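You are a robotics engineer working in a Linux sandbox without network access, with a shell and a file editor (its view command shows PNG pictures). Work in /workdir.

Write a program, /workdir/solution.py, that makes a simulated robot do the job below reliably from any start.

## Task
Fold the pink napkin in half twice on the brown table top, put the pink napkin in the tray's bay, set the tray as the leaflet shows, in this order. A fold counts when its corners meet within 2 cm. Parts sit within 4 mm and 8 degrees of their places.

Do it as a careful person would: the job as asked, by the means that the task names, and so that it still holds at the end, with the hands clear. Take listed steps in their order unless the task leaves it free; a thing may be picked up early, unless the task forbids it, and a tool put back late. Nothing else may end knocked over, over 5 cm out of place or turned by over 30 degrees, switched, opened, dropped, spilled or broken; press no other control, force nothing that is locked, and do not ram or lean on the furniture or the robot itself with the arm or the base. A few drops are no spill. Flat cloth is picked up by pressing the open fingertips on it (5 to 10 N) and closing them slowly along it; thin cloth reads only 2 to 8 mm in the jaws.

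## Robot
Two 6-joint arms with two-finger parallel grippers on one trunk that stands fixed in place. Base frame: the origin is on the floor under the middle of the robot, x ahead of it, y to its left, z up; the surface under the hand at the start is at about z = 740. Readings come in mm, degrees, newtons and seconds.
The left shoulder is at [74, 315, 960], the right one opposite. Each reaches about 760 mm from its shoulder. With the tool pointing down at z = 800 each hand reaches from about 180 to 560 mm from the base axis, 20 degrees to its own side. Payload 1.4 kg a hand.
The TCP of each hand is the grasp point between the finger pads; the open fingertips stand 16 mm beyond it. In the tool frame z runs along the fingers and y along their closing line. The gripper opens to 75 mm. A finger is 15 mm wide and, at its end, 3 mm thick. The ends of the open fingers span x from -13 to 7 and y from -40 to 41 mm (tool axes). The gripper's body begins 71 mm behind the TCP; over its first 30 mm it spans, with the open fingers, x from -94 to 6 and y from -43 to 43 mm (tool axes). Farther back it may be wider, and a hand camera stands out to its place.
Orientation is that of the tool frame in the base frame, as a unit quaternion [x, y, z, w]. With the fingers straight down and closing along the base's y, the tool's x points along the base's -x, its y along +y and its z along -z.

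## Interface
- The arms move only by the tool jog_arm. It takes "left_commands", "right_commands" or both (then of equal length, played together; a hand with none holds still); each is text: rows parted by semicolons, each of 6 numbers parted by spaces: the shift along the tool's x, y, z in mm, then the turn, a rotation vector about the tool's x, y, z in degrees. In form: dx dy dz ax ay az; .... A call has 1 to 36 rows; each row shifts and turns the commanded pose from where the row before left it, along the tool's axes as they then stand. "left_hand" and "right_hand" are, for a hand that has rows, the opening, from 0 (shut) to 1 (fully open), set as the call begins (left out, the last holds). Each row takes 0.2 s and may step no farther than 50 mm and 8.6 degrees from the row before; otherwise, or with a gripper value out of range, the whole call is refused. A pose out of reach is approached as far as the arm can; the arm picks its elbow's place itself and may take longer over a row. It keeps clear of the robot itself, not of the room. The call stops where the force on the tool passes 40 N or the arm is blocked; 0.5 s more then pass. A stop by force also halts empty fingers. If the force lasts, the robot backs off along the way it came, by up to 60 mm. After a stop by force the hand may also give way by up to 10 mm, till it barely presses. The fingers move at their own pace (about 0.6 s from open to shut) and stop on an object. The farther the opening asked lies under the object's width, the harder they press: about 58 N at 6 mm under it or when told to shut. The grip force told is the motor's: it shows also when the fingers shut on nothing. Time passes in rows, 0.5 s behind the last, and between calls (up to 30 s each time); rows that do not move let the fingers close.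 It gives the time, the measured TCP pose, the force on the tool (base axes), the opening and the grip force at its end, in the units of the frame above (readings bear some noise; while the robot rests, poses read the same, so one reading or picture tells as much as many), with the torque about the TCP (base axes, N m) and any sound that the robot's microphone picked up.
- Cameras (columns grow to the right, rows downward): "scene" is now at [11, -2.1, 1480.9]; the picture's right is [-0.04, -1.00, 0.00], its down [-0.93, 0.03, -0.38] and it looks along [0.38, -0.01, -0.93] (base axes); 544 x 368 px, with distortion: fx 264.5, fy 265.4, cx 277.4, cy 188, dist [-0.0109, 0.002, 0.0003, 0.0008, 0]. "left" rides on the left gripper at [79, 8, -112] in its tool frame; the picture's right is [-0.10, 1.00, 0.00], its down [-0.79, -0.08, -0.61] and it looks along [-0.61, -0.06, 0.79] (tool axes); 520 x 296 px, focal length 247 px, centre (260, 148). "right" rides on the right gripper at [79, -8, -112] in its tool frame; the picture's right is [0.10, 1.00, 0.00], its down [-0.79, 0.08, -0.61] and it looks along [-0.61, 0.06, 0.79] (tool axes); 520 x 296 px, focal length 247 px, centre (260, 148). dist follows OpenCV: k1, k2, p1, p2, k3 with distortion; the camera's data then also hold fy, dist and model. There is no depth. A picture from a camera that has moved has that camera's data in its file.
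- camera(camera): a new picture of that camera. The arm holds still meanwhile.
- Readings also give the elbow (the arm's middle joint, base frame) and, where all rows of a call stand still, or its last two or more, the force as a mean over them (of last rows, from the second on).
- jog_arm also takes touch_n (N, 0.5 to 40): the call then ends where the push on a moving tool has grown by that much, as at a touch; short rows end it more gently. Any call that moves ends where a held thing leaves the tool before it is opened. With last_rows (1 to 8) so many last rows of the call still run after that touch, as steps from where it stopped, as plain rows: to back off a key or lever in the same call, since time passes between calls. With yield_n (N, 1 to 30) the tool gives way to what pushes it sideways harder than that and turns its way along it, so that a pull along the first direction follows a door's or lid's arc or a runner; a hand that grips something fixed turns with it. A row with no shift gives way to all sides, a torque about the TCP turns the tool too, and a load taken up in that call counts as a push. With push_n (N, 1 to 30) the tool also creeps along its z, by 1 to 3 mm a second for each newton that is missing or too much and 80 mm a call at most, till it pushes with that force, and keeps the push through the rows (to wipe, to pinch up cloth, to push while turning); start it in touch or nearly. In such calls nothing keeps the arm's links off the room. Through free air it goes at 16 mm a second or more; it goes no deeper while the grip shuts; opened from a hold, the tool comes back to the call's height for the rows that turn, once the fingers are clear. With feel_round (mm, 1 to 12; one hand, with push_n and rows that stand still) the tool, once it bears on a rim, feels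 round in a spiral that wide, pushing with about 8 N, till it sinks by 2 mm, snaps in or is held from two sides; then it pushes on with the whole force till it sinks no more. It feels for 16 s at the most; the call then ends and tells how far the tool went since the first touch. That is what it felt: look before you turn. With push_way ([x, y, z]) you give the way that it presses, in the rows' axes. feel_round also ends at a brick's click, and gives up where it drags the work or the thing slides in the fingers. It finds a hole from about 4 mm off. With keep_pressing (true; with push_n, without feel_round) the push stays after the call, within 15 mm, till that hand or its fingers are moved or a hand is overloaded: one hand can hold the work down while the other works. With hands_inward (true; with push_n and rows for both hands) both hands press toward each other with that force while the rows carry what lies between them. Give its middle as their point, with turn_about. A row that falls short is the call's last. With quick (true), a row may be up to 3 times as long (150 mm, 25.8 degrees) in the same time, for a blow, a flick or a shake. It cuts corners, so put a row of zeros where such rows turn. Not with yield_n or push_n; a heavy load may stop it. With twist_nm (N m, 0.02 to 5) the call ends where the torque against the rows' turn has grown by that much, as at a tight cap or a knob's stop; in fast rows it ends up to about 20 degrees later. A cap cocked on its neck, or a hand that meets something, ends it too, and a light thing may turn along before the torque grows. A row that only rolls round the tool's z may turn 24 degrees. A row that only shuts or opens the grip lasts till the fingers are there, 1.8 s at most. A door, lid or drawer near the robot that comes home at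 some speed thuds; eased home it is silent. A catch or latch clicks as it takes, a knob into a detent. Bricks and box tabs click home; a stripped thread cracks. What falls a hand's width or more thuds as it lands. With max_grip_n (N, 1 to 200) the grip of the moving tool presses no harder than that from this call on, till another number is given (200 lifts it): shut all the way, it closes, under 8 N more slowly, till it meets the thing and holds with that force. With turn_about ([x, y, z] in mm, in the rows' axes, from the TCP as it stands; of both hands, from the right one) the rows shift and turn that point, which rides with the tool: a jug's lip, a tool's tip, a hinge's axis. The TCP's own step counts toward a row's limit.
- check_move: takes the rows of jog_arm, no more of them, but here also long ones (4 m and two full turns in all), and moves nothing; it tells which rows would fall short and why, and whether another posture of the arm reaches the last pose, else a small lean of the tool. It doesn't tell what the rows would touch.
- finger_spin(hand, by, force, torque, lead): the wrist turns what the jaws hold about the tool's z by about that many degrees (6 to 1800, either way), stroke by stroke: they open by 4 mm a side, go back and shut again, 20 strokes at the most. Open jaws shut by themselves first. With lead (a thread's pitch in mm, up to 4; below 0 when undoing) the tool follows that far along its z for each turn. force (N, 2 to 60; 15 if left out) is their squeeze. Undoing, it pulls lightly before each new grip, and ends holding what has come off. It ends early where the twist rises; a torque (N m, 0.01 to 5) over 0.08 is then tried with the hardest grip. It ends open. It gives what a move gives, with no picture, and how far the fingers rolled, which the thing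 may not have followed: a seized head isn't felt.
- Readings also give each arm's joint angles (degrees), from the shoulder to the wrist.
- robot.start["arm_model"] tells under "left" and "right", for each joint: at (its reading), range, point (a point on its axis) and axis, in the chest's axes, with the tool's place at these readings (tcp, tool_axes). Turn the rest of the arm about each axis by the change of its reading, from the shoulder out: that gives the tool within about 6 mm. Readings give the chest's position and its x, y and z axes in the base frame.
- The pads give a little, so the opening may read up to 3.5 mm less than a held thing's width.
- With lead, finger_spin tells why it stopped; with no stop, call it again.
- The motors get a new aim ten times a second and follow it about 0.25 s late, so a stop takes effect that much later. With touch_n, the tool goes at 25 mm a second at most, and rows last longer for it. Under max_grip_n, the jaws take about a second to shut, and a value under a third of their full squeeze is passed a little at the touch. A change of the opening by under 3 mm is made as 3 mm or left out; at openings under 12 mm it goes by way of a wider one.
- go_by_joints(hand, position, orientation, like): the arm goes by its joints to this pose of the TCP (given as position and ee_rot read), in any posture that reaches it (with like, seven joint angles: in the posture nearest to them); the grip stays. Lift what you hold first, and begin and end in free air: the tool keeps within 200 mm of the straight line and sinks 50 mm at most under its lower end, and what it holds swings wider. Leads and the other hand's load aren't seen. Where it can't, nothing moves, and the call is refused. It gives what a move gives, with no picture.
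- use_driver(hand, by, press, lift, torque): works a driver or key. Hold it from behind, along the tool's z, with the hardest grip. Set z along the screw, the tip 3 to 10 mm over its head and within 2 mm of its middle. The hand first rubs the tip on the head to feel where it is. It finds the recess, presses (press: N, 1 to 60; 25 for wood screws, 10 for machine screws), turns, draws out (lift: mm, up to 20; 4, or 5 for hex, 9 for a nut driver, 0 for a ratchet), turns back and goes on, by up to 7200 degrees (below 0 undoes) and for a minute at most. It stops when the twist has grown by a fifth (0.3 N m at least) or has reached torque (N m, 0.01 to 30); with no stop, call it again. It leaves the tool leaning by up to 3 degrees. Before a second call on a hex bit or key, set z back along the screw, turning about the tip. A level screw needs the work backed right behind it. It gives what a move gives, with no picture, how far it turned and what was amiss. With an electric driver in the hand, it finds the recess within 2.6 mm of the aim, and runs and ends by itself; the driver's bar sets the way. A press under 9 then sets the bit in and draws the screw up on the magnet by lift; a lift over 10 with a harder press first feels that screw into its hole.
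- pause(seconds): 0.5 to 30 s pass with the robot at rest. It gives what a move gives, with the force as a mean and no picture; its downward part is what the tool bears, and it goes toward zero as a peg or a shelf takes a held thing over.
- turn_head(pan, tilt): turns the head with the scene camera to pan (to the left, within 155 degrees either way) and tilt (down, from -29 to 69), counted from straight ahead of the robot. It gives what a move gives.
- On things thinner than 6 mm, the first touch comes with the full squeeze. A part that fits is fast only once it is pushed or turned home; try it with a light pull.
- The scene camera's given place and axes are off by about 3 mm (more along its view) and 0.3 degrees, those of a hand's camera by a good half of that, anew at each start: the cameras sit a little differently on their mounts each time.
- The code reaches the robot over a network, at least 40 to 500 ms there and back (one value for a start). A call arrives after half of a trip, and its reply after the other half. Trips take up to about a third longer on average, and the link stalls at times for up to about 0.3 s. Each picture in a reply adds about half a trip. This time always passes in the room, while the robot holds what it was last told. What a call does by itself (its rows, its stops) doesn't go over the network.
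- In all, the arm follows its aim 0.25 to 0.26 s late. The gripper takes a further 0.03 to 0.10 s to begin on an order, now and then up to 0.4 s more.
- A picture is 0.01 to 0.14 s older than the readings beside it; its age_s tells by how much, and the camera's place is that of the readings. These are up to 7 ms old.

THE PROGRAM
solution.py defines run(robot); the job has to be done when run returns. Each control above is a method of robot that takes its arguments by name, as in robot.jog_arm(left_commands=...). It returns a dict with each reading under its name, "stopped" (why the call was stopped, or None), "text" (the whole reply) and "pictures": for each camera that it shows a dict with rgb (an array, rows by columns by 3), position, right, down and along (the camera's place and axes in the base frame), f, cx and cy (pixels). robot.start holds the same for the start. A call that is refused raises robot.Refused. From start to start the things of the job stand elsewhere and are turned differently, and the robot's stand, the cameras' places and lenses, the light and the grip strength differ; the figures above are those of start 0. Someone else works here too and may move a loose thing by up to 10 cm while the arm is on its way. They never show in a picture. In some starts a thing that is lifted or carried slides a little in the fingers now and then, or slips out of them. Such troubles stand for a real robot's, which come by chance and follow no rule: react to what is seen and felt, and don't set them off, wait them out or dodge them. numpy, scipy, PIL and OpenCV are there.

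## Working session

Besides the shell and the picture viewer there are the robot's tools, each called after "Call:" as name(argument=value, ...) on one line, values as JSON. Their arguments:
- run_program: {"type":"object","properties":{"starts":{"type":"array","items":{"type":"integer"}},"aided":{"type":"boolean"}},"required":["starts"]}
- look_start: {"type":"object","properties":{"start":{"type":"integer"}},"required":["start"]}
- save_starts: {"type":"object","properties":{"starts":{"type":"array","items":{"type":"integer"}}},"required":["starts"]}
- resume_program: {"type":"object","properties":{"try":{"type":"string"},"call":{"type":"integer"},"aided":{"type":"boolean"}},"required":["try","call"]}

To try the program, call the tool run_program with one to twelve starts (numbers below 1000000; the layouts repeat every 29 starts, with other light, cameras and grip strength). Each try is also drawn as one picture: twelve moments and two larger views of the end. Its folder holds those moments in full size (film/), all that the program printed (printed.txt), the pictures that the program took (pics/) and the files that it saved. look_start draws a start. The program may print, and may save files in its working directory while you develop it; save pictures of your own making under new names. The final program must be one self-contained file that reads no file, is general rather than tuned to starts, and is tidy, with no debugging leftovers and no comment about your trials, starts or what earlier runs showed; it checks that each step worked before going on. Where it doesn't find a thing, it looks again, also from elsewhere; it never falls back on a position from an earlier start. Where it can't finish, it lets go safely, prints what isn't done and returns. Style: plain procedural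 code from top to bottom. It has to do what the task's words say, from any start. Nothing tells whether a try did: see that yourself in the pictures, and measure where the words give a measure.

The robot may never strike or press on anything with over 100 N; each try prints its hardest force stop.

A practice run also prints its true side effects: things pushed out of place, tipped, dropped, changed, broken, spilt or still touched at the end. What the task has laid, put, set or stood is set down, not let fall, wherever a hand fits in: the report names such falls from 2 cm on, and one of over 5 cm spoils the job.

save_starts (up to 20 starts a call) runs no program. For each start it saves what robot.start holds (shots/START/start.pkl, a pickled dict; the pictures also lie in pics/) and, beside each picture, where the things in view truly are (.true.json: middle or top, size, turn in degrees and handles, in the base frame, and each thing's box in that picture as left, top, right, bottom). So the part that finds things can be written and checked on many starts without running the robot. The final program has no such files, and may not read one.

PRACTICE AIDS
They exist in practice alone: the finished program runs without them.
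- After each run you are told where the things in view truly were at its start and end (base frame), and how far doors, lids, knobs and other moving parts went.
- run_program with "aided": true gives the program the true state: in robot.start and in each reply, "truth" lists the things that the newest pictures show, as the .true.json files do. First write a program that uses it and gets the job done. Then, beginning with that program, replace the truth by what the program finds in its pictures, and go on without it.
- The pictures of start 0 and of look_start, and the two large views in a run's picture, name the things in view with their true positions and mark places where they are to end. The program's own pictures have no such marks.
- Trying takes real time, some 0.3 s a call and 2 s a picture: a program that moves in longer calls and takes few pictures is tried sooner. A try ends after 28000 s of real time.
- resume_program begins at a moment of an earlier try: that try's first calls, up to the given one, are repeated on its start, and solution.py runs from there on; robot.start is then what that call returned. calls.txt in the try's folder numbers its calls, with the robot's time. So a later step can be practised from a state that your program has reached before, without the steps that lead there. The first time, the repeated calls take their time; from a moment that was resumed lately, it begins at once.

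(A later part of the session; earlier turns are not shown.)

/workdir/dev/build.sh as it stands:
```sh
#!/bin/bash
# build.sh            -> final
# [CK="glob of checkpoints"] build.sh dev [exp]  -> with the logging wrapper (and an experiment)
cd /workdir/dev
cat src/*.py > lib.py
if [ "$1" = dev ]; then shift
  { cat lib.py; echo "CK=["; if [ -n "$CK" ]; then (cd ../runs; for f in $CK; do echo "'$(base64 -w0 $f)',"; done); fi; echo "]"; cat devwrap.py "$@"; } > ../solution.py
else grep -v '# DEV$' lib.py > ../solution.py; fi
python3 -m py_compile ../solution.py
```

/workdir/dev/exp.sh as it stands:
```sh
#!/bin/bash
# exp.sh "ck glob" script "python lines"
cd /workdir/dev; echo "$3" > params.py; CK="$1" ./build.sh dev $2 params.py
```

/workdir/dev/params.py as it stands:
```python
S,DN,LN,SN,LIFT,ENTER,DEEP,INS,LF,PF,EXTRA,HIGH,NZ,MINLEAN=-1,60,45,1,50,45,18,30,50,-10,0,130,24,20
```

```bash
cd /workdir/dev; cat src/10_core.py
```

```text
"""Fold the napkin twice, lay it in the tray's bay, then set the tray as the leaflet shows.

Lengths are in mm and angles in degrees. A pose is a 4 x 4 matrix in the base frame.
"""
from itertools import product
from types import SimpleNamespace as Record

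import cv2
import numpy as np
from numpy.linalg import inv, norm
from scipy.ndimage import map_coordinates
from scipy.optimize import least_squares
from scipy.spatial.transform import Rotation

TABLE = 740.0
SIDE = {'left': 1, 'right': -1}
OTHER = {'left': 'right', 'right': 'left'}
X, Y, Z = 0, 1, 2
UP = np.array([0.0, 0.0, 1.0])
JAWS = 75.0
FINGERTIP = np.array([0.0, 0.0, 16.0])
CAMERA = np.array([79.0, 0.0, -112.0])
JOINT_STIFFNESS = np.array([1.4, 1.4, 1.4, 0.19, 0.19, 0.19])  # N m a degree
JOINT_RANGE = np.array([[-148, 173], [-88, 118], [22, 175], [-88, 88], [2, 178], [-118, 118]])

ARM = {}
WORLD = Record()


class GiveUp(Exception):
    """A step cannot be done."""


# ---------------------------------------------------------------- poses

def shift(by):
    by = np.asarray(by, float)
    pose = np.zeros(by.shape[:-1] + (4, 4)) + np.eye(4)
    pose[..., :3, 3] = by
    return pose


def turn(axis, angle):
    angle = np.radians(angle)
    i, j = (axis + 1) % 3, (axis + 2) % 3
    pose = np.zeros(np.shape(angle) + (4, 4)) + np.eye(4)
    pose[..., i, i] = pose[..., j, j] = np.cos(angle)
    pose[..., j, i] = np.sin(angle)
    pose[..., i, j] = -np.sin(angle)
    return pose


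def step_pose(step):
    """The pose of a shift and a rotation vector."""
    pose = shift(step[..., :3])
    pose[..., :3, :3] = Rotation.from_rotvec(np.radians(step[..., 3:])).as_matrix()
    return pose


def pose_step(pose):
    return np.r_[pose[:3, 3], np.degrees(Rotation.from_matrix(pose[:3, :3]).as_rotvec())]


def tool_pose(point, yaw, pitch, roll=0.0):
    """Fingers down, then swung forward by pitch toward the heading yaw."""
    return shift(point) @ turn(Z, yaw) @ turn(Y, 180 - np.asarray(pitch)) @ turn(Z, roll)


def place_of(pose):
    return pose[..., :3, 3]


def carried(pose, points):
    return points @ np.swapaxes(pose[..., :3, :3], -1, -2) + pose[..., None, :3, 3]


def raised(pose, height):
    return shift(height * UP) @ pose


def heading(vector):
    return np.degrees(np.arctan2(vector[..., 1], vector[..., 0]))


def level(angle):
    angle = np.radians(angle)
    return np.stack([np.cos(angle), np.sin(angle), 0 * angle], -1)


def unit(vector):
    return vector / (norm(vector, axis=-1, keepdims=True) + 1e-9)


def line(start, end, pace=28.0, count=None):
    """Poses from start (left out) to end, pace mm or a fifth as many degrees apart."""
    step = pose_step(inv(start) @ end)
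    count = count or int(max(norm(step[:3]), 5 * norm(step[3:])) / pace) + 1
    return start @ step_pose(np.outer(np.arange(1, count + 1) / count, step))


def lines(poses, pace=28.0):
    return np.concatenate([line(a, b, pace) for a, b in zip(poses, poses[1:])])


# ---------------------------------------------------------------- kinematics

def root(hand):
    return np.array([60.0, 300.0 * SIDE[hand], 960.0])


def chain(hand, joints):
    """Poses of elbow, wrist, knuckle and tool."""
    side, q = SIDE[hand], np.moveaxis(joints, -1, 0)
    shoulder = shift(root(hand)) @ turn(Z, -side * q[0]) @ shift([20, 0, 0])
    elbow = shoulder @ turn(Y, q[1]) @ shift([0, 0, 264])
    wrist = elbow @ turn(Y, q[2] - 90) @ shift([245, 0, 60])
    knuckle = wrist @ turn(Y, q[3]) @ shift([74, 0, 0])
    flange = knuckle @ turn(Z, side * (q[4] - 90)) @ turn(X, -side * q[5])
    return elbow, wrist, knuckle, flange @ shift([166.3, 0, -44]) @ turn(Y, 90)


def joints_for(hand, pose):
    """Joint angles of a tool pose; out of reach, the elbow's angle leaves its range."""
    side = SIDE[hand]
    knuckle = place_of(pose @ shift([-44, 0, -166.3])) - root(hand)
    yaw = heading(knuckle)
    flange = turn(Z, -yaw) @ pose @ turn(Y, -90)
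    swing = np.degrees(np.arcsin(np.clip(flange[..., 1, 0], -1, 1)))
    dip = np.arctan2(-flange[..., 2, 0], flange[..., 0, 0])
    roll = np.degrees(np.arctan2(-flange[..., 1, 2], flange[..., 1, 1]))
    out = norm(knuckle[..., :2], axis=-1) - 20 - 74 * np.cos(dip)
    up = knuckle[..., 2] + 74 * np.sin(dip)
    upper, fore, span = 264.0, np.hypot(245, 60), np.hypot(out, up)
    lift = np.arccos(np.clip((upper ** 2 + span ** 2 - fore ** 2) / (2 * upper * span), -1, 1))
    bend = np.arccos(np.clip((span ** 2 - upper ** 2 - fore ** 2) / (2 * upper * fore), -1, 1))
    shoulder = np.degrees(np.arctan2(out, up) - lift)
    elbow = np.degrees(bend + np.arctan2(60, 245))
    wrist = np.degrees(dip) - shoulder - elbow + 90
    return np.stack([-side * yaw, shoulder, elbow, wrist, 90 + side * swing, -side * roll], -1)


def motor_angles(hand, pose):
    """What the motors read when the tool truly has this pose."""
    errors = ARM[hand].errors
    return joints_for(hand, shift(-errors[6:9]) @ pose) - errors[:6]


def true_pose(hand, joints, errors):
    return shift(errors[6:9]) @ chain(hand, joints + errors[:6])[-1]


def leeway(hand, pose):
    """The least angle that a joint has left to its limit."""
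    joints = motor_angles(hand, pose)
    return np.minimum(joints - JOINT_RANGE[:, 0], JOINT_RANGE[:, 1] - joints).min(-1)


def bearing(hand, point):
    return heading(np.asarray(point) - root(hand))


def tool(hand):
    return true_pose(hand, ARM[hand].joints, ARM[hand].errors)


# ---------------------------------------------------------------- motion

def start_arms(reply):
    """errors: joint offsets, shift of the arm's root and shift of its camera on the mount.

    aim is the commanded pose. The joints trail it by sag, and by play against their way.
    push is the force that the hand is to exert.
    """
    for hand in SIDE:
        ARM[hand] = Record(errors=np.zeros(12), sag=np.zeros(6), way=np.zeros(6), push=np.zeros(3),
                           load=None, play=np.array([0.25, 0.7, 0.5, 0.45, 0.45, 0.3]))
    take_readings(reply)
    for hand, arm in ARM.items():
        arm.aim = chain(hand, arm.joints)[-1]


def take_readings(reply):
    for hand, arm in ARM.items():
        pose = shift(reply[hand + '_position'])
        pose[:3, :3] = Rotation.from_quat(reply[hand + '_ee_rot']).as_matrix()
        arm.joints = joints_for(hand, pose)
        arm.width = reply[hand + '_gripper_width']
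        arm.squeeze = reply[hand + '_grasp_force']
        arm.force = np.array(reply[hand + '_ft_force'])
    return reply


def jog(rows, **options):
    for hand, steps in rows.items():
        options[hand + '_commands'] = ';'.join(' '.join('%.3f' % v for v in row) for row in steps)
    return take_readings(WORLD.robot.jog_arm(**options))


def lead_for(hand, joints, force):
    """How far the soft joints must be led for the fingertips to push with this force."""
    places = place_of(chain(hand, joints + 0.01 * np.eye(7, 6))[-1] @ shift(FINGERTIP))
    return (places[:6] - places[6]) @ force / np.radians(10) / JOINT_STIFFNESS


def rows_for(hand, poses):
    """Rows that take the tool through these poses, leading each joint by what it trails."""
    arm, rows = ARM[hand], []
    before = arm.joints
    for joints in motor_angles(hand, poses):
        arm.way = np.where(abs(joints - before) > 0.03, np.sign(joints - before), arm.way)
        lead = arm.sag + arm.play * arm.way + lead_for(hand, joints, arm.push)
        step = pose_step(inv(arm.aim) @ chain(hand, joints + lead)[-1])
        step = (step / max(1, norm(step[:3]) / 49, norm(step[3:]) / 8.4)).round(3)
        arm.aim = arm.aim @ step_pose(step)
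        rows.append(step)
        before = joints
    return rows


def follow(paths, free=True, **options):
    """Play a path for each hand. In free air, learn how far the joints trail."""
    count = max(len(path) for path in paths.values()) + 1
    paths = {hand: np.array(path)[np.minimum(np.arange(count), len(path) - 1)]
             for hand, path in paths.items()}
    for part in np.array_split(np.arange(count), (count + 35) // 36):
        reply = jog({hand: rows_for(hand, path[part]) for hand, path in paths.items()}, **options)
        if reply['stopped']:
            for hand in paths:
                ARM[hand].aim = chain(hand, ARM[hand].joints + ARM[hand].sag)[-1]
            return False
        if 'out of reach' in reply['text']:
            dbg('SHORT', [l for l in reply['text'].split('\n') if 'out of reach' in l])  # DEV
            for hand in paths:
                renew_aim(hand)
            return False
    for hand, path in paths.items():
        arm = ARM[hand]
        miss = np.clip(motor_angles(hand, path[-1]) - arm.joints, -2, 2) * free
        arm.sag = np.clip(arm.sag + 0.8 * miss, -5, 5)
        arm.play = np.clip(arm.play + 0.2 * np.clip(miss, -0.5, 0.5) * arm.way, 0.1, 1.3)
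    return True


def settle(goals, within=1.0):
    """Correct the hands until they read their goals."""
    for _ in range(6):
        misses = {hand: pose_step(inv(goal) @ tool(hand)) for hand, goal in goals.items()}
        off = {hand: [goals[hand]] for hand, miss in misses.items()
               if max(norm(miss[:3]), 2.5 * norm(miss[3:])) > within}
        if not off or not follow(off):
            return


def glide(hand, goal, pace=28.0, within=None, **options):
    """Go straight to a pose."""
    done = follow({hand: line(tool(hand), goal, pace)}, **options)
    if done and within:
        settle({hand: goal}, within)
    return done


def open_to(hand, width, rows=3, **options):
    jog({hand: np.zeros((rows, 6))}, **{hand + '_hand': float(np.clip(width / JAWS, 0, 1))}, **options)


def renew_aim(hand):
    """Calls that press or stop change the commanded pose; set it anew, in free air."""
    arm = ARM[hand]
    aim = chain(hand, arm.joints)[-1]
    try:
        take_readings(WORLD.robot.go_by_joints(
            hand=hand, position=place_of(aim).tolist(), like=np.insert(arm.joints, 2, 0).tolist(),
            orientation=Rotation.from_matrix(aim[:3, :3]).as_quat().tolist()))
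    except WORLD.robot.Refused:
        return
    arm.aim, arm.sag = aim, np.zeros(6)
```

```bash
cd /workdir/dev; cat src/20_plan.py src/30_vision.py
```

```text
# ---------------------------------------------------------------- shapes and free space

# The round things as (height, radius) from the foot up.
PROFILE = {
    'flute': [(0, 19), (20, 19), (65, 22.5), (85, 22.5), (118, 20.5)],
    'sleeve': [(0, 30.3), (44, 30.3)],
    'bottle': [(0, 26), (100, 26), (135, 13), (170, 11.5), (184, 13)],
    'vase': [(0, 16), (50, 16), (72, 8), (84, 9)],
    'rose': [(0, 2.7), (94, 2.7), (108, 17), (116, 15)],
    'block': [(0, 39), (43, 39)],
}
# A finger's sections as (z, least x, thickness) in the tool frame.
FINGER = np.array([(16, -9, 3), (4, -17, 4.5), (-8, -27, 7), (-20, -40, 11), (-32, -55, 16),
                   (-44, -74, 22), (-56, -88, 24), (-68, -88, 24)], float)
# Middles of the balls that make up the wrist, in the knuckle's frame.
KNUCKLE = np.array([(-37, 0, 0), (-37, 0, 45), (0, 0, 35), (0, 0, 60)], float)
# In the tray's frame, whose origin lies on the table under its middle.
TRAY_HALF, TRAY_WALL, TRAY_FLOOR = np.array([140.0, 132.0]), 20.0, 8.0
RAIL_FRONT, RAIL_TOP = 63.7, 28.0
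HOLE_X = 101.9
HOLES = {'left flute': (102.0, 19.7), 'sleeve': (32.0, 30.7), 'vase': (-39.05, 16.73),
         'right flute': (-102.0, 19.7)}


def height_of(kind):
    return PROFILE[kind][-1][0]


def radius_at(kind, height):
    return np.interp(height, *np.transpose(PROFILE[kind]))


def finger_points(width, side):
    return np.array([(x, side * (width / 2 + out), z) for z, least, thick in FINGER
                     for x in np.linspace(least, 6, int((6 - least) / 16) + 2)
                     for out in (0, thick)])


def hand_balls(width):
    """The gripper with its camera as balls (x, y, z, radius) in the tool frame."""
    balls = [(*point, 0) for side in (1, -1) for point in finger_points(width, side)]
    balls += [(x, y, -76, 14) for x in (-80, -56, -32, -8) for y in (-32, -11, 11, 32)]
    balls += [(-44, 0, z, 34) for z in (-105, -135)] + [(-44, 0, -166, 45)]
    balls += [(x, 0, -132, 9) for x in (0, 20, 40, 60)]
    balls += [(x, y, z, 11) for x, z in ((77, -127), (94, -114), (98, -120), (82, -133))
              for y in (-20, 0, 20)]
    return np.array(balls, float)


def load_balls(load):
    """What the hand holds as balls in the tool frame."""
    heights = np.linspace(0, height_of(load.kind), int(height_of(load.kind) / 20) + 2)
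    points = [radius_at(load.kind, z) * level(angle) + z * UP
              for z in heights for angle in range(0, 360, 36)]
    return np.c_[carried(load.pose, np.array(points)), np.zeros(len(points))]


def gap_to_thing(thing, points):
    local = (points - place_of(thing.pose)) @ thing.pose[:3, :3]
    along = local[..., 2]
    radius = np.maximum(radius_at(thing.kind, along - 3), radius_at(thing.kind, along + 3))
    aside = np.hypot(local[..., 0], local[..., 1]) - radius
    beyond = np.maximum(-along, along - height_of(thing.kind))
    return np.where((aside > 0) & (beyond > 0), np.hypot(aside, beyond), np.maximum(aside, beyond))


def gap_to_box(pose, low, high, points):
    local = (points - place_of(pose)) @ pose[:3, :3]
    return np.maximum(low - local, local - high).max(-1)


def gap_to_fittings(points):
    """Distance to the robot's base plate, the leaflet and the tray."""
    gaps = [gap_to_box(np.eye(4), [-200, -430, 850], [160, 430, 872], points),
            gap_to_box(WORLD.leaflet @ turn(Y, 36), [0, -215, -20], [200, 215, 335], points),
            gap_to_box(WORLD.tray, [*-TRAY_HALF, -9], [*TRAY_HALF, TRAY_WALL], points),
            gap_to_box(WORLD.tray, [RAIL_FRONT, -TRAY_HALF[1], -9], [*TRAY_HALF, RAIL_TOP], points)]
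    return np.min(gaps, 0)


def body_points(hand, poses, width, load=None):
    """Middles and radii of the balls that make up hand, load and forearm at each pose."""
    balls = hand_balls(width)
    if load is not None:
        balls = np.vstack([balls, load_balls(load)])
    elbow, wrist, knuckle, _ = chain(hand, joints_for(hand, poses))
    forearm = np.stack([place_of(wrist + share * (elbow - wrist)) for share in (0, 0.2, 0.4, 0.7)], -2)
    links = [carried(poses, balls[:, :3]), forearm, carried(knuckle, KNUCKLE)]
    return np.concatenate(links, -2), np.r_[balls[:, 3], np.full(4 + len(KNUCKLE), 43)]


def gap_between(first, second):
    """The least distance between two sets of balls."""
    (points, radii), (others, other_radii) = ((p[..., r > 0, :], r[r > 0]) for p, r in (first, second))
    spans = norm(points[..., :, None, :] - others[..., None, :, :], axis=-1)
    return (spans - radii[:, None] - other_radii).min((-1, -2))


def clearance(hand, poses, width=JAWS, load=None, but=(), table=0.0, fittings=0.0, other=None):
    """Room around the arm at each pose. The table and the fittings count as that much farther.

    The other hand stands where it is, or at the poses given.
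    """
    points, radii = body_points(hand, poses, width, load)
    gaps = [points[..., 2] - TABLE + table, gap_to_fittings(points) + fittings]
    gaps += [gap_to_thing(thing, points) for thing in WORLD.things
             if not any(thing is one for one in but)]
    room = (np.min(gaps, 0) - radii).min(-1)
    elbow = place_of(chain(hand, joints_for(hand, poses))[0])
    upper_arm = root(hand) + np.array([[0, -60], [0, 0], [0.2, 0], [0.4, 0], [0.6, 0]]) @ np.stack([elbow - root(hand), 0 * elbow + UP], -2)
    room = np.minimum(room, gap_between((points[..., :-8, :], radii[:-8]), (upper_arm, np.full(5, 58))))
    other = tool(OTHER[hand]) if other is None else other
    if norm(place_of(poses) - place_of(other), axis=-1).min(initial=999) < 500:
        room = np.minimum(room, gap_between((points, radii), body_points(OTHER[hand], other, width)))
    return np.where(leeway(hand, poses) > 2, room, -99)


def route(hand, goal, room):
    """The shortest way, keeping low with a load, that leaves this much room."""
    arm, start = ARM[hand], tool(hand)
    ends = place_of(np.array([start, goal]))
    end_room = clearance(hand, np.array([start, goal]), arm.width, arm.load, table=12)
    rng = np.random.default_rng(len(WORLD.things))
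    ways = [(0, [start, goal])]
    for spread in rng.uniform(0, 1, 1500):
        top = ends[:, 2].min() + rng.uniform(0, 300) * spread ** 0.5
        way = [start]
        for share, pose in zip((0, 0.5, 1), (start, line(start, goal, count=2)[0], goal)):
            point = place_of(pose) + rng.normal(0, (130 if share == 0.5 else 35) * spread, 3)
            point[2] = max(top, place_of(pose)[2])
            if arm.load is None and share != 0.5:
                pose = pose @ turn(Y, rng.normal(0, 25 * spread)) @ turn(Z, rng.normal(0, 25 * spread))
            way.append(shift(point - place_of(pose)) @ pose)
        way.append(goal)
        length = norm(np.diff(place_of(np.array(way)), axis=0), axis=1).sum()
        ways.append((length + 150 * spread + (4 * (top - ends[:, 2].min()) if arm.load else 0), way))
    for _, way in sorted(ways, key=lambda entry: entry[0]):
        if leeway(hand, np.array(way[1:])).min() < 2:
            continue
        path = lines(way, 16)
        from_ends = norm(place_of(path)[:, None] - ends, axis=-1)
        need = np.minimum(room, (np.maximum(end_room, -8) - 2 + 0.12 * from_ends).min(1))
        if all((clearance(hand, path[k::4], arm.width, arm.load, table=12) >= need[k::4]).all()
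               for k in range(min(4, len(path)))):
            return way
    return None


def travel(hand, goal, within=None, rooms=(25, 15, 8), **options):
    """Go to a pose around all that stands on the table."""
    for room in rooms:
        way = route(hand, goal, room)
        if way:
            if not follow({hand: lines(way, 20 if ARM[hand].load else 32)}, **options):
                return False
            if within:
                settle({hand: goal}, within)
            return True
    return False


def parking_pose(hand):
    return tool_pose([230, 480 * SIDE[hand], 1020], 45 * SIDE[hand], 20)


def park(hand):
    """Take the hand up and out of the head camera's view."""
    if norm(place_of(tool(hand) - parking_pose(hand))) > 30:
        if not travel(hand, parking_pose(hand)):
            raise GiveUp('the %s hand finds no way up from the table' % hand)
        renew_aim(hand)


def rise_from_start():
    """Before anything is known: straight up, then aside, high above the table."""
    ways = {}
    for hand in SIDE:
        start = tool(hand)
        high = tool_pose([*place_of(start)[:2], 1025], bearing(hand, place_of(start)) / 2, 20)
        ways[hand] = lines([start, high, parking_pose(hand)])
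    follow(ways, left_hand=1.0, right_hand=1.0)
    for hand in SIDE:
        renew_aim(hand)


# ---------------------------------------------------------------- pictures

def camera_pose(view, errors):
    return true_pose(view.camera, view.joints, errors) @ shift(errors[9:]) @ view.mount


def project(view, points, pose=None):
    local = carried(inv(view.pose if pose is None else pose), points.reshape(-1, 3))
    flat = local[:, :2] / np.maximum(local[:, 2:], 1)
    flat = flat * (1 + view.bulge * np.minimum((flat ** 2).sum(1, keepdims=True), 3))
    return (flat * view.focal + view.centre).reshape(points.shape[:-1] + (2,))


def on_plane(view, pixels, height, pose=None):
    """Where the rays of these pixels meet a level plane."""
    pose = view.pose if pose is None else pose
    flat = (pixels - view.centre) / view.focal
    flat = flat / (1 + view.bulge * (flat ** 2).sum(-1, keepdims=True))
    rays = flat @ pose[:3, :2].T + pose[:3, 2]
    return place_of(pose) + rays * (height - pose[2, 3]) / np.minimum(rays[..., 2:], -0.02)


def sample(image, pixels, outside=0.0):
    grid = pixels.reshape(-1, pixels.shape[-2], 2).astype(np.float32)
    values = cv2.remap(image.astype(np.float32), grid, None, cv2.INTER_LINEAR,
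                       borderMode=cv2.BORDER_CONSTANT, borderValue=(outside,) * 4)
    return values.reshape(pixels.shape[:-1] + image.shape[2:])


def covered(view, point_sets, grow=0):
    """The mask of the convex hulls of these point sets."""
    mask = np.zeros(view.rgb.shape[:2], np.uint8)
    for points in point_sets:
        pixels = np.clip(project(view, points), -3000, 3000).round().astype(np.int32)
        cv2.fillConvexPoly(mask, cv2.convexHull(pixels), 1)
    return cv2.dilate(mask, np.ones((2 * grow + 1,) * 2, np.uint8)) > 0


def look(camera):
    """A picture with its camera's true pose and a mask of what the own fingers hide."""
    raw = WORLD.robot.camera(camera=camera)['pictures'][camera]
    pose = shift(raw['position'])
    pose[:3, :3] = np.transpose([raw['right'], raw['down'], raw['along']])
    view = Record(camera=camera, rgb=np.asarray(raw['rgb'], np.float32), pose=pose,
                  focal=np.array([raw['f'], raw.get('fy', raw['f'])]),
                  centre=np.array([raw['cx'], raw['cy']]), bulge=raw.get('dist', [0])[0])
    view.hidden = np.zeros(view.rgb.shape[:2], bool)
    if camera in ARM:
        arm = ARM[camera]
        view.joints, view.mount = arm.joints, inv(chain(camera, arm.joints)[-1]) @ pose
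        view.pose = camera_pose(view, arm.errors)
        fingers = [finger_points(arm.width, side) for side in (1, -1)]
        pieces = [points[abs(points[:, 2] - z) < 7] for points in fingers for z in FINGER[1:, 0] + 6]
        pieces.append(np.array(list(product((-88, 8), (-50, 50), (-62, -90)))))
        view.hidden = covered(view, [carried(tool(camera), points) for points in pieces], 7)
    return view


def find_edges(view, image, pixels, normals, reach, blocked=None):
    """Along each normal, where the image rises most steeply, and by how much a pixel."""
    steps = np.arange(-reach - 0.5, reach + 0.51, 0.25)
    spots = pixels[:, None] + steps[:, None] * normals[:, None]
    values = sample(image, spots)
    slopes = values[:, 4:] - values[:, :-4]
    best = slopes.argmax(1)
    good = sample(view.hidden if blocked is None else blocked, spots, 1.0).max(1) == 0
    good &= (best > 0) & (best < slopes.shape[1] - 1)
    return pixels + steps[2:-2][best, None] * normals, slopes.max(1) * good


def tints(view, blur=0.8):
    """Log ratios of red to green and of blue to green, and the log brightness."""
    logs = np.log(cv2.GaussianBlur(view.rgb, (0, 0), blur) + 4)
    return np.dstack([logs[..., 0] - logs[..., 1], logs[..., 2] - logs[..., 1], logs.mean(-1)])


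# ---------------------------------------------------------------- the napkin's outline

def napkin_mask(view):
    red, blue, _ = np.moveaxis(tints(view), -1, 0)
    pink = (red + blue > 0.11) & (blue > -0.1) & (red > 0.1) & (red < 0.6) & ~view.hidden
    pink = cv2.morphologyEx(pink.astype(np.uint8), cv2.MORPH_OPEN, np.ones((3, 3)))
    count, labels, stats, _ = cv2.connectedComponentsWithStats(pink, connectivity=4)
    sizes = stats[1:, cv2.CC_STAT_AREA]
    return np.isin(labels, 1 + np.flatnonzero(sizes > max(150, 0.08 * sizes.max(initial=0))))


def napkin_edge(view):
    """Pixels along the napkin's outline, in order."""
    mask = napkin_mask(view)
    contours = cv2.findContours(mask.astype(np.uint8), cv2.RETR_EXTERNAL, cv2.CHAIN_APPROX_NONE)[0]
    if not contours:
        return np.zeros((0, 2))
    pixels = np.vstack(contours)[:, 0].astype(float)
    rise = np.gradient(cv2.GaussianBlur(mask.astype(np.float32), (0, 0), 2))
    inward = unit(sample(np.dstack(rise[::-1]), pixels))
    image = cv2.GaussianBlur(view.rgb[..., 0] + view.rgb[..., 2], (0, 0), 0.7)
    pixels, steep = find_edges(view, image, pixels, inward, 3)
    return pixels[steep > 0.35 * np.percentile(steep, 80) + 3]


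# ---------------------------------------------------------------- calibration

def outline_field(outline):
    """A function that gives the signed distance of points from a closed outline."""
    middle = outline.mean(0)[:2]
    mask = np.zeros((1400, 1400), np.uint8)
    cv2.fillPoly(mask, [((outline[:, :2] - middle) * 32 + 700 * 16).round().astype(np.int32)], 1, shift=4)
    field = cv2.distanceTransform(1 - mask, cv2.DIST_L2, 0) - cv2.distanceTransform(mask, cv2.DIST_L2, 0)
    field = cv2.GaussianBlur(field.astype(float) / 2, (0, 0), 4)
    return lambda points: map_coordinates(
        field, ((points[:, :2] - middle) * 2 + 700).T[::-1], order=1, mode='nearest')


def fit_errors(hand, views, outline):
    """Fit the arm's errors so that its views of the napkin agree with the head camera's.

    The head camera's outline is coarse, so it may swell as a whole and at each of some knots.
    """
    field, middle, knots = outline_field(outline), outline.mean(0), np.arange(0, 360, 12)
    spread = np.r_[np.full(6, 3.0), 6, 6, 4, np.full(3, 1.7), 2.0, np.full(len(knots), 0.8)]

    def misses(guess):
        gaps = []
        for view in views:
            points = on_plane(view, view.edge, TABLE + 1.5, camera_pose(view, guess[:12]))
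            swell = guess[12] + np.interp(heading(points - middle), knots, guess[13:], period=360)
            sharpness = 100 * (view.pose[2, 3] - TABLE) / ((points - place_of(view.pose)) ** 2).sum(1)
            gaps.append((field(points) - swell) * sharpness)
        return np.r_[np.concatenate(gaps), 0.4 * guess / spread]

    guess = np.zeros(len(spread))
    for scale in (10, 3, 1, 0.3):
        guess = least_squares(lambda g: soften(misses(g), scale, len(spread)), guess,
                              x_scale=spread, ftol=1e-3, max_nfev=25).x
    return guess[:12], 3 * np.median(abs(misses(guess)[:-len(spread)]))


def soften(misses, scale, priors=0):
    """Residuals whose squares give a Cauchy loss; the last ones, the priors, stay as they are."""
    soft = np.sign(misses) * scale * np.sqrt(np.log1p((misses / scale) ** 2))
    return np.where(np.arange(len(misses)) < len(misses) - priors, soft, misses)


def peek(hand, target, yaw=0, pitch=5, roll=0, distance=360, room=45):
    """A picture that has the target between the fingertips, from about this side."""
    tries = np.array(list(product((0, -20, 20, -45, 45), (0, 10, 20, 30, 45, -10), (0, 50, 100, 160, -40))))
    back = CAMERA + (distance + tries[:, 2:]) * unit(np.array([-0.52, 0, 0.85]))
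    poses = tool_pose(target, bearing(hand, target) + yaw + tries[:, 0], pitch + tries[:, 1], roll) @ shift(-back)
    cost = abs(tries) @ [1, 1, 0.2]
    usable = (clearance(hand, poses) > room) & (leeway(hand, poses) > 7)
    for pose in poses[usable][cost[usable].argsort()][:3]:
        if travel(hand, pose, rooms=(room, 0.7 * room)):
            return look(hand)
    return None


def calibrate(hand, outline):
    """Find the arm's errors from pictures of the flat napkin."""
    middle, views = (outline.max(0) + outline.min(0)) / 2, []
    for side in ((0, 5, 0), (45, 25, 0), (0, 35, 0), (-45, 25, 0), (0, 15, -60), (0, -15, 0), (0, 15, 60)):
        view = peek(hand, middle, *side)
        if view:
            view.edge = napkin_edge(view)[::3]
            views += [view] * (len(view.edge) > 40)
    if len(views) < 4:
        return False
    ARM[hand].errors, miss = fit_errors(hand, views, outline)
    dbg('cal', hand, len(views), ARM[hand].errors, 'miss %.2f' % miss)  # DEV
    return miss < 1.5
```

```bash
cd /workdir/dev; cat src/34_find.py src/40_napkin.py; cat x10h.py x22h.py devwrap.py
```

```text
# ---------------------------------------------------------------- table, leaflet and tray

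def cells(low, high, size):
    """The middles of a grid on the table, indexed by x and y."""
    x, y = np.meshgrid(*(np.arange(a, b + 0.01, size) for a, b in zip(low, high)), indexing='ij')
    return np.dstack([x, y, np.full_like(x, TABLE)])


def match_shape(view, image, height, shape, yaws):
    """The level pose at which the image is highest within a shape and lowest around it."""
    grid, patch = cells((100, -750), (1060, 750), 4), cells((-280, -280), (280, 280), 4)
    photo = sample(image, project(view, grid + height * UP), float(np.median(image)))
    found = []
    for yaw in yaws:
        inside, outside = shape(*np.moveaxis(carried(turn(Z, -yaw), patch)[..., :2], -1, 0))
        score = cv2.filter2D(photo, -1, inside / inside.sum() - outside / outside.sum())
        score = score[40:-40, 40:-100]
        found.append((score.max(), yaw, grid[40:-40, 40:-100].reshape(-1, 3)[score.argmax()]))
    score, yaw, point = max(found, key=lambda entry: entry[0])
    return shift(point) @ turn(Z, yaw), score


def leaflet_shape(x, y):
    """The white foot of the leaflet, whose frame lies in the middle of its front edge."""
    inside = (x > 0) & (x < 70) & (abs(y) < 205) & ((x < 20) | (abs(y) > 170))
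    return inside, ((x < 0) & (x > -20) & (abs(y) < 210)) | ((x > 0) & (x < 70) & (abs(abs(y) - 255) < 25))


def tray_shape(x, y):
    beyond = np.maximum(abs(x) - TRAY_HALF[0], abs(y) - TRAY_HALF[1])
    hole = np.any([np.hypot(x - HOLE_X, y - at) < radius for at, radius in HOLES.values()], 0)
    return (beyond < 0) & ((beyond > -30) | (x > RAIL_FRONT)) & ~hole, ((beyond > 8) & (beyond < 32)) | hole


def rail_edges():
    """Points on the edges of the rail's top in the tray's frame, and the way into the wood."""
    around, across, along = level(np.arange(0, 360, 7.5)), np.linspace(-125, 125, 50), np.linspace(70, 135, 16)
    edges = [([HOLE_X, at, 0] + radius * around, around) for at, radius in HOLES.values()]
    edges += [(np.c_[0 * across + x, across, 0 * across], [way, 0, 0])
              for x, way in ((RAIL_FRONT, 1), (TRAY_HALF[0], -1))]
    edges += [(np.c_[along, 0 * along + side * TRAY_HALF[1], 0 * along], [0, -side, 0]) for side in (1, -1)]
    return (np.vstack([points for points, _ in edges]) + RAIL_TOP * UP,
            np.vstack([np.broadcast_to(way, points.shape) for points, way in edges]))


def picture_normals(view, points, ways, tangents):
    """Unit vectors in the picture across an edge, toward the side that ways points to."""
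    pixels = project(view, points)
    across = unit(project(view, points + 0.3 * tangents) - pixels)[..., ::-1] * [1, -1]
    return across * np.sign((across * (project(view, points + 0.3 * ways) - pixels)).sum(-1, keepdims=True))


def fit_tray(view, pose, blocked=None):
    """Refine the tray's pose by the edges of its rail. Also gives how many edge points agree."""
    points, ways = rail_edges()
    image = cv2.GaussianBlur(100 * np.log(view.rgb[..., :2].mean(-1) + 10), (0, 0), 0.7)
    spread, change = np.array([8, 8, 3, 0.7, 0.7, 3]), np.zeros(6)
    pivot = shift([HOLE_X, 0, RAIL_TOP])
    scale = view.focal[0] / norm(place_of(pose @ pivot) - place_of(view.pose))

    def moved(step):
        return pose @ pivot @ step_pose(step) @ inv(pivot)

    for reach in np.maximum(np.array([10, 7, 4, 2.5, 1.5]) * scale, 1.5):
        now = moved(change)
        spots, inward = carried(now, points), ways @ now[:3, :3].T
        normals = picture_normals(view, spots, inward, np.cross(inward, UP))
        found, steep = find_edges(view, image, project(view, spots), normals, reach, blocked)
        good = steep > 2.5

        def misses(step):
            return ((project(view, carried(moved(step), points)) - found) * normals).sum(1)[good]

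        change = least_squares(lambda step: soften(np.r_[misses(step), step / spread], reach / 5, 6), change).x
    return moved(change), int((abs(misses(change)) < 0.6).sum())


def levelled(pose):
    return shift([*place_of(pose)[:2], TABLE]) @ turn(Z, heading(pose[:3, 0]))


def find_fittings(view):
    """Table, leaflet and tray in a picture of the head camera."""
    red, blue, bright = np.moveaxis(tints(view), -1, 0)
    grid = cells((150, -400), (450, 400), 4)
    warmth = np.median(np.minimum(sample(red, project(view, grid)), 0.25), 1)
    WORLD.table_front = grid[2 + (warmth[4:] - warmth[:-4]).argmax(), 0, 0]
    WORLD.leaflet, white = match_shape(view, bright - 2 * abs(red), 0, leaflet_shape, range(-24, 25, 3))
    yellow = np.maximum(red / 2 - blue, np.median((red / 2 - blue)[80:180, 140:400]))
    tray, oak = match_shape(view, yellow + 0.1 * bright, 24, tray_shape, range(-24, 25, 3))
    tray, agree = fit_tray(view, tray)
    WORLD.tray = levelled(tray)
    dbg('fittings', WORLD.table_front, 'leaf', pose_step(WORLD.leaflet)[[0, 1, 5]], '%.2f' % white, 'tray', pose_step(WORLD.tray)[[0, 1, 5]], '%.2f' % oak, agree)  # DEV
    return agree > 100


# ---------------------------------------------------------------- the napkin

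def corners_of(outline):
    """Near left, near right, far right and far left corner of an oblong outline."""
    yaw = (cv2.minAreaRect(outline[:, :2].astype(np.float32))[2] + 45) % 90 - 45
    return outline[(outline @ level(yaw + np.array([135, -135, -45, 45])).T).argmax(0)]


def tip_pose(point, yaw, pitch):
    """The tool pose whose fingertips touch down at this point."""
    pose = tool_pose(point, yaw, pitch)
    lean = (UP @ pose[..., :3, :3])[..., :1]
    return pose @ shift(np.array([1.5, 0, 0]) - FINGERTIP + np.clip(lean / 0.1, -1, 1) * [7.5, 0, 0])


def leaning(pose, toward, angle):
    """The pose with the hand leant over toward a level direction, about its fingertips."""
    tip = place_of(pose @ shift(FINGERTIP))
    return shift(tip) @ step_pose(np.r_[0, 0, 0, np.cross(UP, toward) * angle]) @ shift(-tip) @ pose


def press_down(grips, force):
    """From just above these poses, press the fingertips down without tilting the hands."""
    follow({hand: line(tool(hand), raised(grip, 8), count=4) for hand, grip in grips.items()})
    follow({hand: line(raised(grip, 8), raised(grip, -2), count=4) for hand, grip in grips.items()}, free=False)
    for hand in grips:
        ARM[hand].push = -force * UP
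    follow({hand: [raised(grip, -2)] for hand, grip in grips.items()}, free=False)


def lift_off(hands, height=22):
    for hand in hands:
        ARM[hand].push = np.zeros(3)
    follow({hand: line(tool(hand), raised(tool(hand), height), count=5) for hand in hands}, free=False)
    for hand in hands:
        renew_aim(hand)


def pinch(grips, force=7):
    """Pinch up the cloth under the open hands."""
    press_down(grips, force)
    dbg('pressed', [(pose_step(inv(g) @ tool(h))[:5], ARM[h].force) for h, g in grips.items()])  # DEV
    jog({hand: np.zeros((14, 6)) for hand in grips}, push_n=force, **{hand + '_hand': 0.0 for hand in grips})
    dbg('closed', [(pose_step(inv(g) @ tool(h))[:5], ARM[h].width, ARM[h].squeeze) for h, g in grips.items()])  # DEV


def fold_poses(grip, hang, toward, advance, lean):
    """Pinch, lift till both halves hang, lay them down with the crease leading, and draw off."""
    end = shift(advance * toward + 7 * UP) @ grip
    return np.array([grip,
                     leaning(raised(grip, hang + 15), toward, lean / 2),
                     leaning(shift((hang + 8) * UP - (hang + 25) * toward) @ end, toward, lean),
                     leaning(end, toward, lean),
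                     leaning(shift(30 * toward + 3 * UP) @ end, toward, lean),
                     leaning(shift(35 * toward + 45 * UP) @ end, toward, lean / 2)])


def axes_of(corners):
    """The napkin's middle, and its extent away from the robot and to the left."""
    return corners.mean(0), [-0.5, -0.5, 0.5, 0.5] @ corners, [0.5, -0.5, -0.5, 0.5] @ corners


def plan_fold(corners, opening, landing_x):
    """The best way for the two hands to fold near and far edge together."""
    middle, ahead, aside = axes_of(corners)
    hang, toward, plans = (norm(ahead) - opening) / 2, -unit(ahead), []
    wide = norm(aside) > 240
    holds = product((INSET,), (INSET,), (0, 10, 20), (0, 10, 20)) if wide else ((INSET, INSET2, p, p) for p in (20, 25, 30, 35))
    for (*insets, left, right), x, lean in product(holds, range(-120, 61, 30), (30, 15)):
        advance = middle[0] - (landing_x + x) + norm(ahead) / 4 - opening / 2
        keys = {hand: fold_poses(tip_pose(middle + side * (aside / 2 - inset * unit(aside)), heading(ahead) - 90 * side, pitch), hang, toward, advance, lean)
                for (hand, side), inset, pitch in zip(SIDE.items(), insets, (left, right))}
        landing = middle + np.array([(advance + reach) * toward + side * aside / 2 for side in (1, -1) for reach in (opening / 2, -hang - 10)])
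        slack = min(leeway(hand, keys[hand]).min() for hand in SIDE)
        if slack > 3 and room_on_table(landing) > 0:
            cost = 0.3 * (left + right) + sum(insets) - 0.6 * lean + 0.15 * abs(x) - 1.5 * min(slack, 12)
            plans.append((cost, keys, np.r_[insets, left, right, x, lean, slack]))
    best = -99
    for cost, keys, info in sorted(plans, key=lambda plan: plan[0]):
        paths = {hand: np.concatenate([line(a, b, count=4) for a, b in zip(poses, poses[1:])]) for hand, poses in keys.items()}
        room = min(clearance(hand, paths[hand], 12, table=14, other=paths[OTHER[hand]]).min() for hand in SIDE)
        best = max(best, room)
        if room > 7:
            dbg('fold plan', info, 'room', room)  # DEV
            return keys
    dbg('no plan', len(plans), best)  # DEV
    return None


def room_on_table(corners):
    """How far a patch with these corners keeps from the table's front edge and all that stands there."""
    shares = np.array([np.outer([u, 1 - u], [v, 1 - v]).ravel() for u, v in product(np.linspace(0, 1, 12), repeat=2)])
    points = shares @ corners + 8 * UP
    gaps = [points[:, 0] - WORLD.table_front + 12, gap_to_fittings(points)]
    return np.min(gaps + [gap_to_thing(thing, points) for thing in WORLD.things])


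def touching(points, yaw, pitch):
    """Poses of the shut hand whose lowest corner touches these points."""
    poses = tip_pose(points, yaw, pitch)
    return raised(poses, points[..., 2:] - carried(poses, finger_points(0, 1))[..., 2].min(-1, keepdims=True))


def plan_turn(corners, goal):
    """Ways for two fingertips to slide the strip to the goal, till it points away from the robot."""
    middle, _, aside = axes_of(corners)
    shares, plans = np.linspace(0, 1, 33), []
    postures = list(product((20, 55, 90), (0, 15, 30, 45)))
    for way in (1, -1):
        angles = heading(aside) + shares * (90 + 94 * way - heading(aside))
        options = {}
        for hand, side in SIDE.items():
            points = middle + np.outer(shares, goal - middle) + 120 * side * level(angles)
            ends = np.array([(a, b) for a, b in product(postures, repeat=2) if abs(a[0] - b[0]) < 40])
            yaw, pitch = np.moveaxis(ends[:, :1] + shares[:, None] * (ends[:, 1:] - ends[:, :1]), -1, 0)
            paths = touching(points + np.zeros(yaw.shape + (3,)), -side * yaw, pitch)
            paths = paths[leeway(hand, paths).min(1) > 6]
            room = clearance(hand, paths[:, ::4], 0, table=30, other=parking_pose(OTHER[hand])).min(1)
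            options[hand] = [(min(r, 25), path, body_points(hand, path[::4], 0)) for r, path in zip(room, paths) if r > 7]
        for left, right in product(options['left'][::2], options['right'][::2]):
            room = min(left[0], right[0], gap_between(left[2], right[2]).min())
            plans.append((room + 3 * (left[1][:, 2, 2].mean() + right[1][:, 2, 2].mean()) * -1, room, way, {'left': left[1], 'right': right[1]}))
    _, room, way, paths = max(plans, key=lambda plan: plan[0], default=(0, -99, 0, None))
    dbg('turn plan', len(plans), room, way)  # DEV
    return paths if room > 7 else None

def C(): return np.array(TRUTH['napkin']['own_corners'])
def seen():
    K=corners_of(on_plane(*(lambda v:(v,napkin_edge(v)))(look('scene')),TABLE+2));K[:,2]=TABLE+1;return K
def approach(G,w):
    for h,g in G.items():
        open_to(h,w)
        if not travel(h,raised(g,28),within=1.5): raise GiveUp('no way')
def rel(tag):
    c=C()
    if norm(c[0]-c[1])<150: return dbg(tag,'rel',(c[1:]-c[0]).astype(int).tolist(),'top',TRUTH['napkin']['top_z']-740,'max',norm(c[:,None]-c[None],axis=-1).max(),[ARM[h].width for h in SIDE])
    c=C();dbg(tag,'left',(c[3]-c[0]).astype(int),'right',(c[2]-c[1]).astype(int),'near far',norm(c[[0,3]]-c[[1,2]],axis=1).astype(int),'top',TRUTH['napkin']['top_z']-740,[ARM[h].width for h in SIDE])
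def fold(K,w,x,force=7):
    K=plan_fold(K,w,x)
    if K is None: raise GiveUp("no plan")
    G={h:k[0] for h,k in K.items()};approach(G,w);pinch(G,force);del DBG[-2:];rel('pinched');lift_off(G,12)
    for h in G: look(h)
    out=OUT*unit(place_of(G['left']-G['right']));K={h:shift(SIDE[h]*out)@k for h,k in K.items()}
    follow({h:np.concatenate([line(tool(h),k[1],count=14),line(k[1],k[2],count=10)]) for h,k in K.items()});rel('hang')
    follow({h:line(k[2],k[3],count=24) for h,k in K.items()});rel('laid')
    jog({h:np.zeros((3,6)) for h in G},**{h+'_hand':16/JAWS for h in G})
    follow({h:np.concatenate([line(k[3],k[4],count=6),line(k[4],k[5],count=4)]) for h,k in K.items()});rel('free')
    for h in G: park(h)
def r4(tag):
    c=C();dbg(tag,'c0',c[0].astype(int),(c[3]-c[0]).astype(int),'c1',c[1].astype(int),(c[2]-c[1]).astype(int),'top',TRUTH['napkin']['top_z']-740,'MAX',norm(c[:,None]-c[None],axis=-1).max(),[ARM[h].width for h in SIDE])
def face(point,inward,lean,side,swing):
    return tool_pose(point,heading(inward),lean,90*side)@turn(Y,swing)@shift(np.array([1.5,0,0])-FINGERTIP)
def scoop(point,inward,lean,side,swing,width):
    g=face(point,inward,lean,side,swing);low=np.sign(-g[2,1])
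    g=g@shift([0,-low*width/2,0]);return raised(g,point[2]-carried(g,finger_points(width,low))[:,2].min())
def tip(h): return place_of(tool(h)@shift(FINGERTIP-[1.5,0,0]))
def clamp(h,width):
    g=tool(h);low=np.sign(-g[2,1]);follow({h:line(g,g@shift([0,low*(width/2-5),0]),count=3)},free=False,**{h+'_hand':0.0});open_to(h,0,3)
def take(s):
    F,N=('right','left') if s<0 else ('left','right')
    K=seen();M,A,B=(K[1],K[2],K[3]) if s<0 else (K[0],K[3],K[2]);m,ahead,aside=axes_of(K);u=-s*unit(aside);w=unit(ahead);r4('start')
    M=M-4*w;p=M+DN*u+10*w;p[2]=TABLE+2;g=scoop(p,w,LN,SN*s,0,30);dbg('N',clearance(N,g[None],30,table=20),leeway(N,g),g[:3,0]@u)
    open_to(N,30);pre=shift(-20*w)@g
    if not travel(N,raised(pre,25),within=1.5): raise GiveUp('wayN')
    glide(N,pre,8,within=1);glide(N,g,6,within=1);look(N);open_to(N,0,5);r4('N shut');hold=tool(N)
    up=shift((TABLE+LIFT-tip(N)[2])*UP)@hold;glide(N,up,8,within=1.5)
    e=unit(A-M);p=M+ENTER*e+DEEP*u;p[2]=TABLE+2;g=scoop(p,u,LF,s,PF,50);q=A-INS*e+DEEP*u;q[2]=TABLE+2;g2=scoop(q,u,LF,s,PF,50);pre=shift(-(DEEP+12)*u)@g
    dbg('F',clearance(F,np.array([pre,g,g2]),50,table=20),leeway(F,np.array([pre,g,g2])),g[:3,0],g[:3,2])
    open_to(F,50)
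    if not travel(F,raised(pre,25),within=2): raise GiveUp('wayF')
    glide(F,pre,8,within=1);look(F);glide(F,g,6,within=1);look(F);r4('in')
    follow({F:line(tool(F),g2,count=16),N:line(tool(N),raised(hold,3),count=16)});look(F);r4('traced');open_to(F,0,5);r4('F shut');checkpoint('held')
def carry(s):
    F,N=('right','left') if s<0 else ('left','right')
    c=C();a,b=(c[1]+c[2])/2,(c[0]+c[3])/2
    if s>0: a,b=b,a
    u=unit((b-a)*[1,1,0]);w=-s*np.cross(u,UP);t=np.linspace(0,1,41)[1:];sh=(1-np.cos(np.pi*t))/2*0.7+0.3*t
    f0,n0=tip(F),tip(N);f1=b+((f0-a)@w)*w-(27-EXTRA)*u;f1[2]=TABLE+12;n1=b+((n0-a)@w)*w-(DN-EXTRA)*u;n1[2]=TABLE+NZ;dbg(f0-a,n0-a)
    P={F:[],N:[]}
    for k,x in zip(t,sh):
        z=np.sin(np.pi*k)**0.9*UP;p=f0+x*(f1-f0)+HIGH*z
        for lean in np.arange(max(MINLEAN,LF-k*60),70):
            if leeway(F,face(p,u,lean,s,PF))>5: break
        P[F].append(face(p,u,lean,s,PF));P[N].append(face(n0+x*(n1-n0)+(HIGH-DN+20)*z,w,LN+15*z[2],SN*s,0)@turn(Z,s*180*np.clip((k-0.15)/0.7,0,1)))
    P={h:np.array(p) for h,p in P.items()};dbg('lean',lean,'room',clearance(N,P[N],2,table=20,other=P[F])[::4],leeway(N,P[N]).min())
    for i,j in ((0,13),(13,24),(24,40)):
        if not follow({h:p[i:j] for h,p in P.items()}): raise GiveUp('short')
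        look('scene');r4('go')
    open_to(N,16);glide(N,P[N][-1]@shift([0,0,-35]),6);r4('N free');open_to(F,16);glide(F,P[F][-1]@shift([0,0,-35]),6);r4('free');park(N);park(F);checkpoint('fold2')
    look('scene');peek('right',C().mean(0)-80*u-80*w,0,10,0,240,20);r4('end')
def body(robot):
    restore()
    if max(a.width for a in ARM.values())>10: park('right');park('left');take(S)
    carry(S)

# ================= DEV
import pickle, time, copy, traceback
np.set_printoptions(precision=1,suppress=True,linewidth=170)
LOG=[];TRUTH={}
class Proxy:
    def __init__(s,r):
        s.r=r;s.start=r.start;s.Refused=r.Refused;s.n=0;s.note('start',{},dict(r.start))
    def note(s,name,kw,r):
        r={k:v for k,v in r.items()}
        if 'clock' in r: s.last=r
        for t in r.get('truth') or []:
            k=t['name'].split()[-1];c=t.get('centre',t.get('top'))
            if k=='flute':
                ks=[q for q in ('flute','flute2') if q in TRUTH]
                d=[norm(np.subtract(TRUTH[q]['centre'],c)) for q in ks]
                k=ks[int(np.argmin(d))] if d and (min(d)<60 or len(d)==2) else ('flute2' if d else 'flute')
            TRUTH[k]=t
        LOG.append((name,kw,r,copy.deepcopy(ARM)))
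    def __getattr__(s,name):
        def f(**kw):
            s.n+=1
            try: r=getattr(s.r,name)(**kw)
            except s.Refused as e:
                s.n-=1;LOG.append((name,kw,{'refused':str(e)},None));dbg('REFUSED',name,str(e)[:150]);raise
            s.note(name,kw,r)
            if r.get('stopped'): dbg('STOPPED',r['stopped'],{k:v for k,v in kw.items() if 'comm' not in k})
            return r
        return f
DBG=[]
def dbg(*a):
    DBG.append('#%d t%.0f '%(WORLD.robot.n,WORLD.robot.last['clock'])+' '.join(('%.1f'%x if isinstance(x,float) else str(x)) for x in a))
def checkpoint(tag):
    w={k:v for k,v in vars(WORLD).items() if k!='robot'}
    pickle.dump((WORLD.robot.n,ARM,w,TRUTH),open('ck_%s.pkl'%tag,'wb'));dbg('CHECKPOINT',tag)
def truth_world():
    WORLD.things=[]
    for k,t in TRUTH.items():
        kind=k.rstrip('2');c=np.array(t.get('centre',t.get('top')))
        if kind in PROFILE:
            WORLD.things.append(Record(kind=kind,pose=shift(c)@turn(Z,t['yaw'])@turn(Y,t['tilt'])@shift([0,0,-height_of(kind)/2])))
        if kind=='tray': WORLD.tray=shift([*c[:2],TABLE])@turn(Z,t['yaw']+90)
        if kind=='leaflet': WORLD.leaflet=shift([*c[:2],TABLE])@turn(Z,t['yaw']+90)@shift([-96,0,0])
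_run=globals().get('run')
def run(robot):
    WORLD.robot=Proxy(robot)
    try: (globals().get('body') or _run)(WORLD.robot)
    except Exception: print(traceback.format_exc()[-900:])
    finally:
        pickle.dump(LOG,open('log.pkl','wb'));open('dbg.txt','w').write('\n'.join(DBG)+'\n')
LAYOUT={(603,378):0,(278,215):1,(583,229):2,(562,297):3,(503,307):4,(424,164):5,(528,261):6,(493,328):7,(749,272):8,(621,155):9,(356,279):10,(326,409):11,(502,239):12,(342,347):13,(661,153):14,(300,249):15,(758,259):16,(437,183):17,(525,255):18,(363,192):19,(657,259):20,(432,391):21,(733,363):22,(296,235):23,(618,318):24,(591,390):25,(444,197):26,(335,436):27,(672,304):28}
def layout():
    c=TRUTH['bottle']['centre'][:2];return LAYOUT[min(LAYOUT,key=lambda k:norm(np.subtract(k,c)))]
def nap(tag=''):
    t=TRUTH['napkin'];c=np.array(t['own_corners']);dbg(tag,'NAP',c.astype(int).tolist(),'top',t['top_z'],'open',t['lies_open']);return c
def prologue(robot,survey=True):
    start_arms(robot.start)
    rise_from_start()
    take_readings(robot.turn_head(pan=0,tilt=60))
    v=look('scene');truth_world();find_fittings(v)
    outline=on_plane(v,napkin_edge(v),TABLE+1.5)
    calibrate('left',outline)
    ty=WORLD.tray[1,3];tx=WORLD.tray[0,3]
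    for tg,p in (([tx-80,ty+680,780],-10),([tx+170,ty+680,780],0)):
        if survey: peek('left',np.array(tg),0,p,0,400)
    park('left')
    calibrate('right',outline)
    park('right')
    checkpoint('cal')
def restore():
    import base64
    st=WORLD.robot.start;cks=[pickle.loads(base64.b64decode(c)) for c in CK]
    n,arm,w,t=min(cks,key=lambda c:sum(norm(place_of(chain(h,c[1][h].joints)[-1])-st[h+'_position']) for h in SIDE) if 'left_position' in st else 0)
    for a in arm.values():
        if not hasattr(a,'push'): a.push=np.zeros(3)
    ARM.update(arm);vars(WORLD).update(w);TRUTH.update(t);WORLD.robot.n=n
def gaps(tag=''):
    T=nap(tag);d=norm(T[:,None,:2]-T[None,:,:2],axis=-1);dbg('GAPS',d[np.triu_indices(4,1)].round())
```

```bash
cd /workdir/dev; sed -i 's/u,LF,s,PF/u,LF,-s,PF/g; s/u,lean,s,PF/u,lean,-s,PF/g' x22h.py; grep -c "\-s,PF" x22h.py; ./exp.sh "030*/ck_fold1.pkl" "x10h.py x22h.py" "S,DN,LN,SN,LIFT,ENTER,DEEP,INS,LF,PF,EXTRA,HIGH,NZ,MINLEAN=-1,60,45,-1,50,45,18,30,50,-12,0,130,24,20"
```

```text
3
```

Call:
resume_program(try="030_start21", call=70, aided=true)

```text
start 21: the program ran to its end; ended at 249 s after 63 calls; force stops 1, the hardest at 40 N; side effects: none; picture: runs/049_start21/film.png
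truly, at the start (base frame, mm): pink napkin middle [533.0, -9.0, 740.0], its own corners [[370.0, 162.0, 741.0], [365.0, -162.0, 741.0], [687.0, -172.0, 743.0], [693.0, 150.0, 741.0]], 100% lying open; brown table top top [690.0, 0.0, 740.0], turned -90.0 degrees; tray's bay top [465.0, -325.0, 748.0], turned -90.0 degrees; toasting flute middle [594.0, 264.0, 799.0], turned -78.0 degrees; copper bottle sleeve middle [510.0, 268.0, 762.0], turned -69.0 degrees; slim vase middle [505.0, 510.0, 782.0], turned -66.0 degrees; toasting flute middle [742.0, 350.0, 799.0], turned -63.0 degrees; small sparkling wine bottle middle [432.0, 391.0, 832.0], turned 82.0 degrees; silk rose middle [397.0, 270.0, 749.0], turned -180.0 degrees; rose block middle [510.0, 385.0, 761.0], turned -90.0 degrees; oak toast tray middle [500.0, -325.0, 754.0], turned -90.0 degrees
truly, at the end (base frame, mm): pink napkin middle [487.0, 86.0, 745.0], its own corners [[569.0, 153.0, 741.0], [571.0, 150.0, 747.0], [564.0, 176.0, 741.0], [569.0, 145.0, 741.0]], 27% lying open; brown table top top [690.0, 0.0, 740.0], turned -90.0 degrees; toasting flute middle [594.0, 264.0, 799.0], turned -78.0 degrees; copper bottle sleeve middle [510.0, 268.0, 762.0], turned -69.0 degrees; slim vase middle [505.0, 510.0, 782.0], turned -66.0 degrees; toasting flute middle [742.0, 350.0, 799.0], turned -63.0 degrees; small sparkling wine bottle middle [432.0, 391.0, 832.0], turned 82.0 degrees; silk rose middle [397.0, 270.0, 749.0], turned -180.0 degrees; rose block middle [510.0, 385.0, 761.0], turned -90.0 degrees; oak toast tray middle [518.0, -324.0, 754.0], turned -91.0 degrees; leaflet middle [848.0, 30.0, 873.0], turned -95.0 degrees
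```

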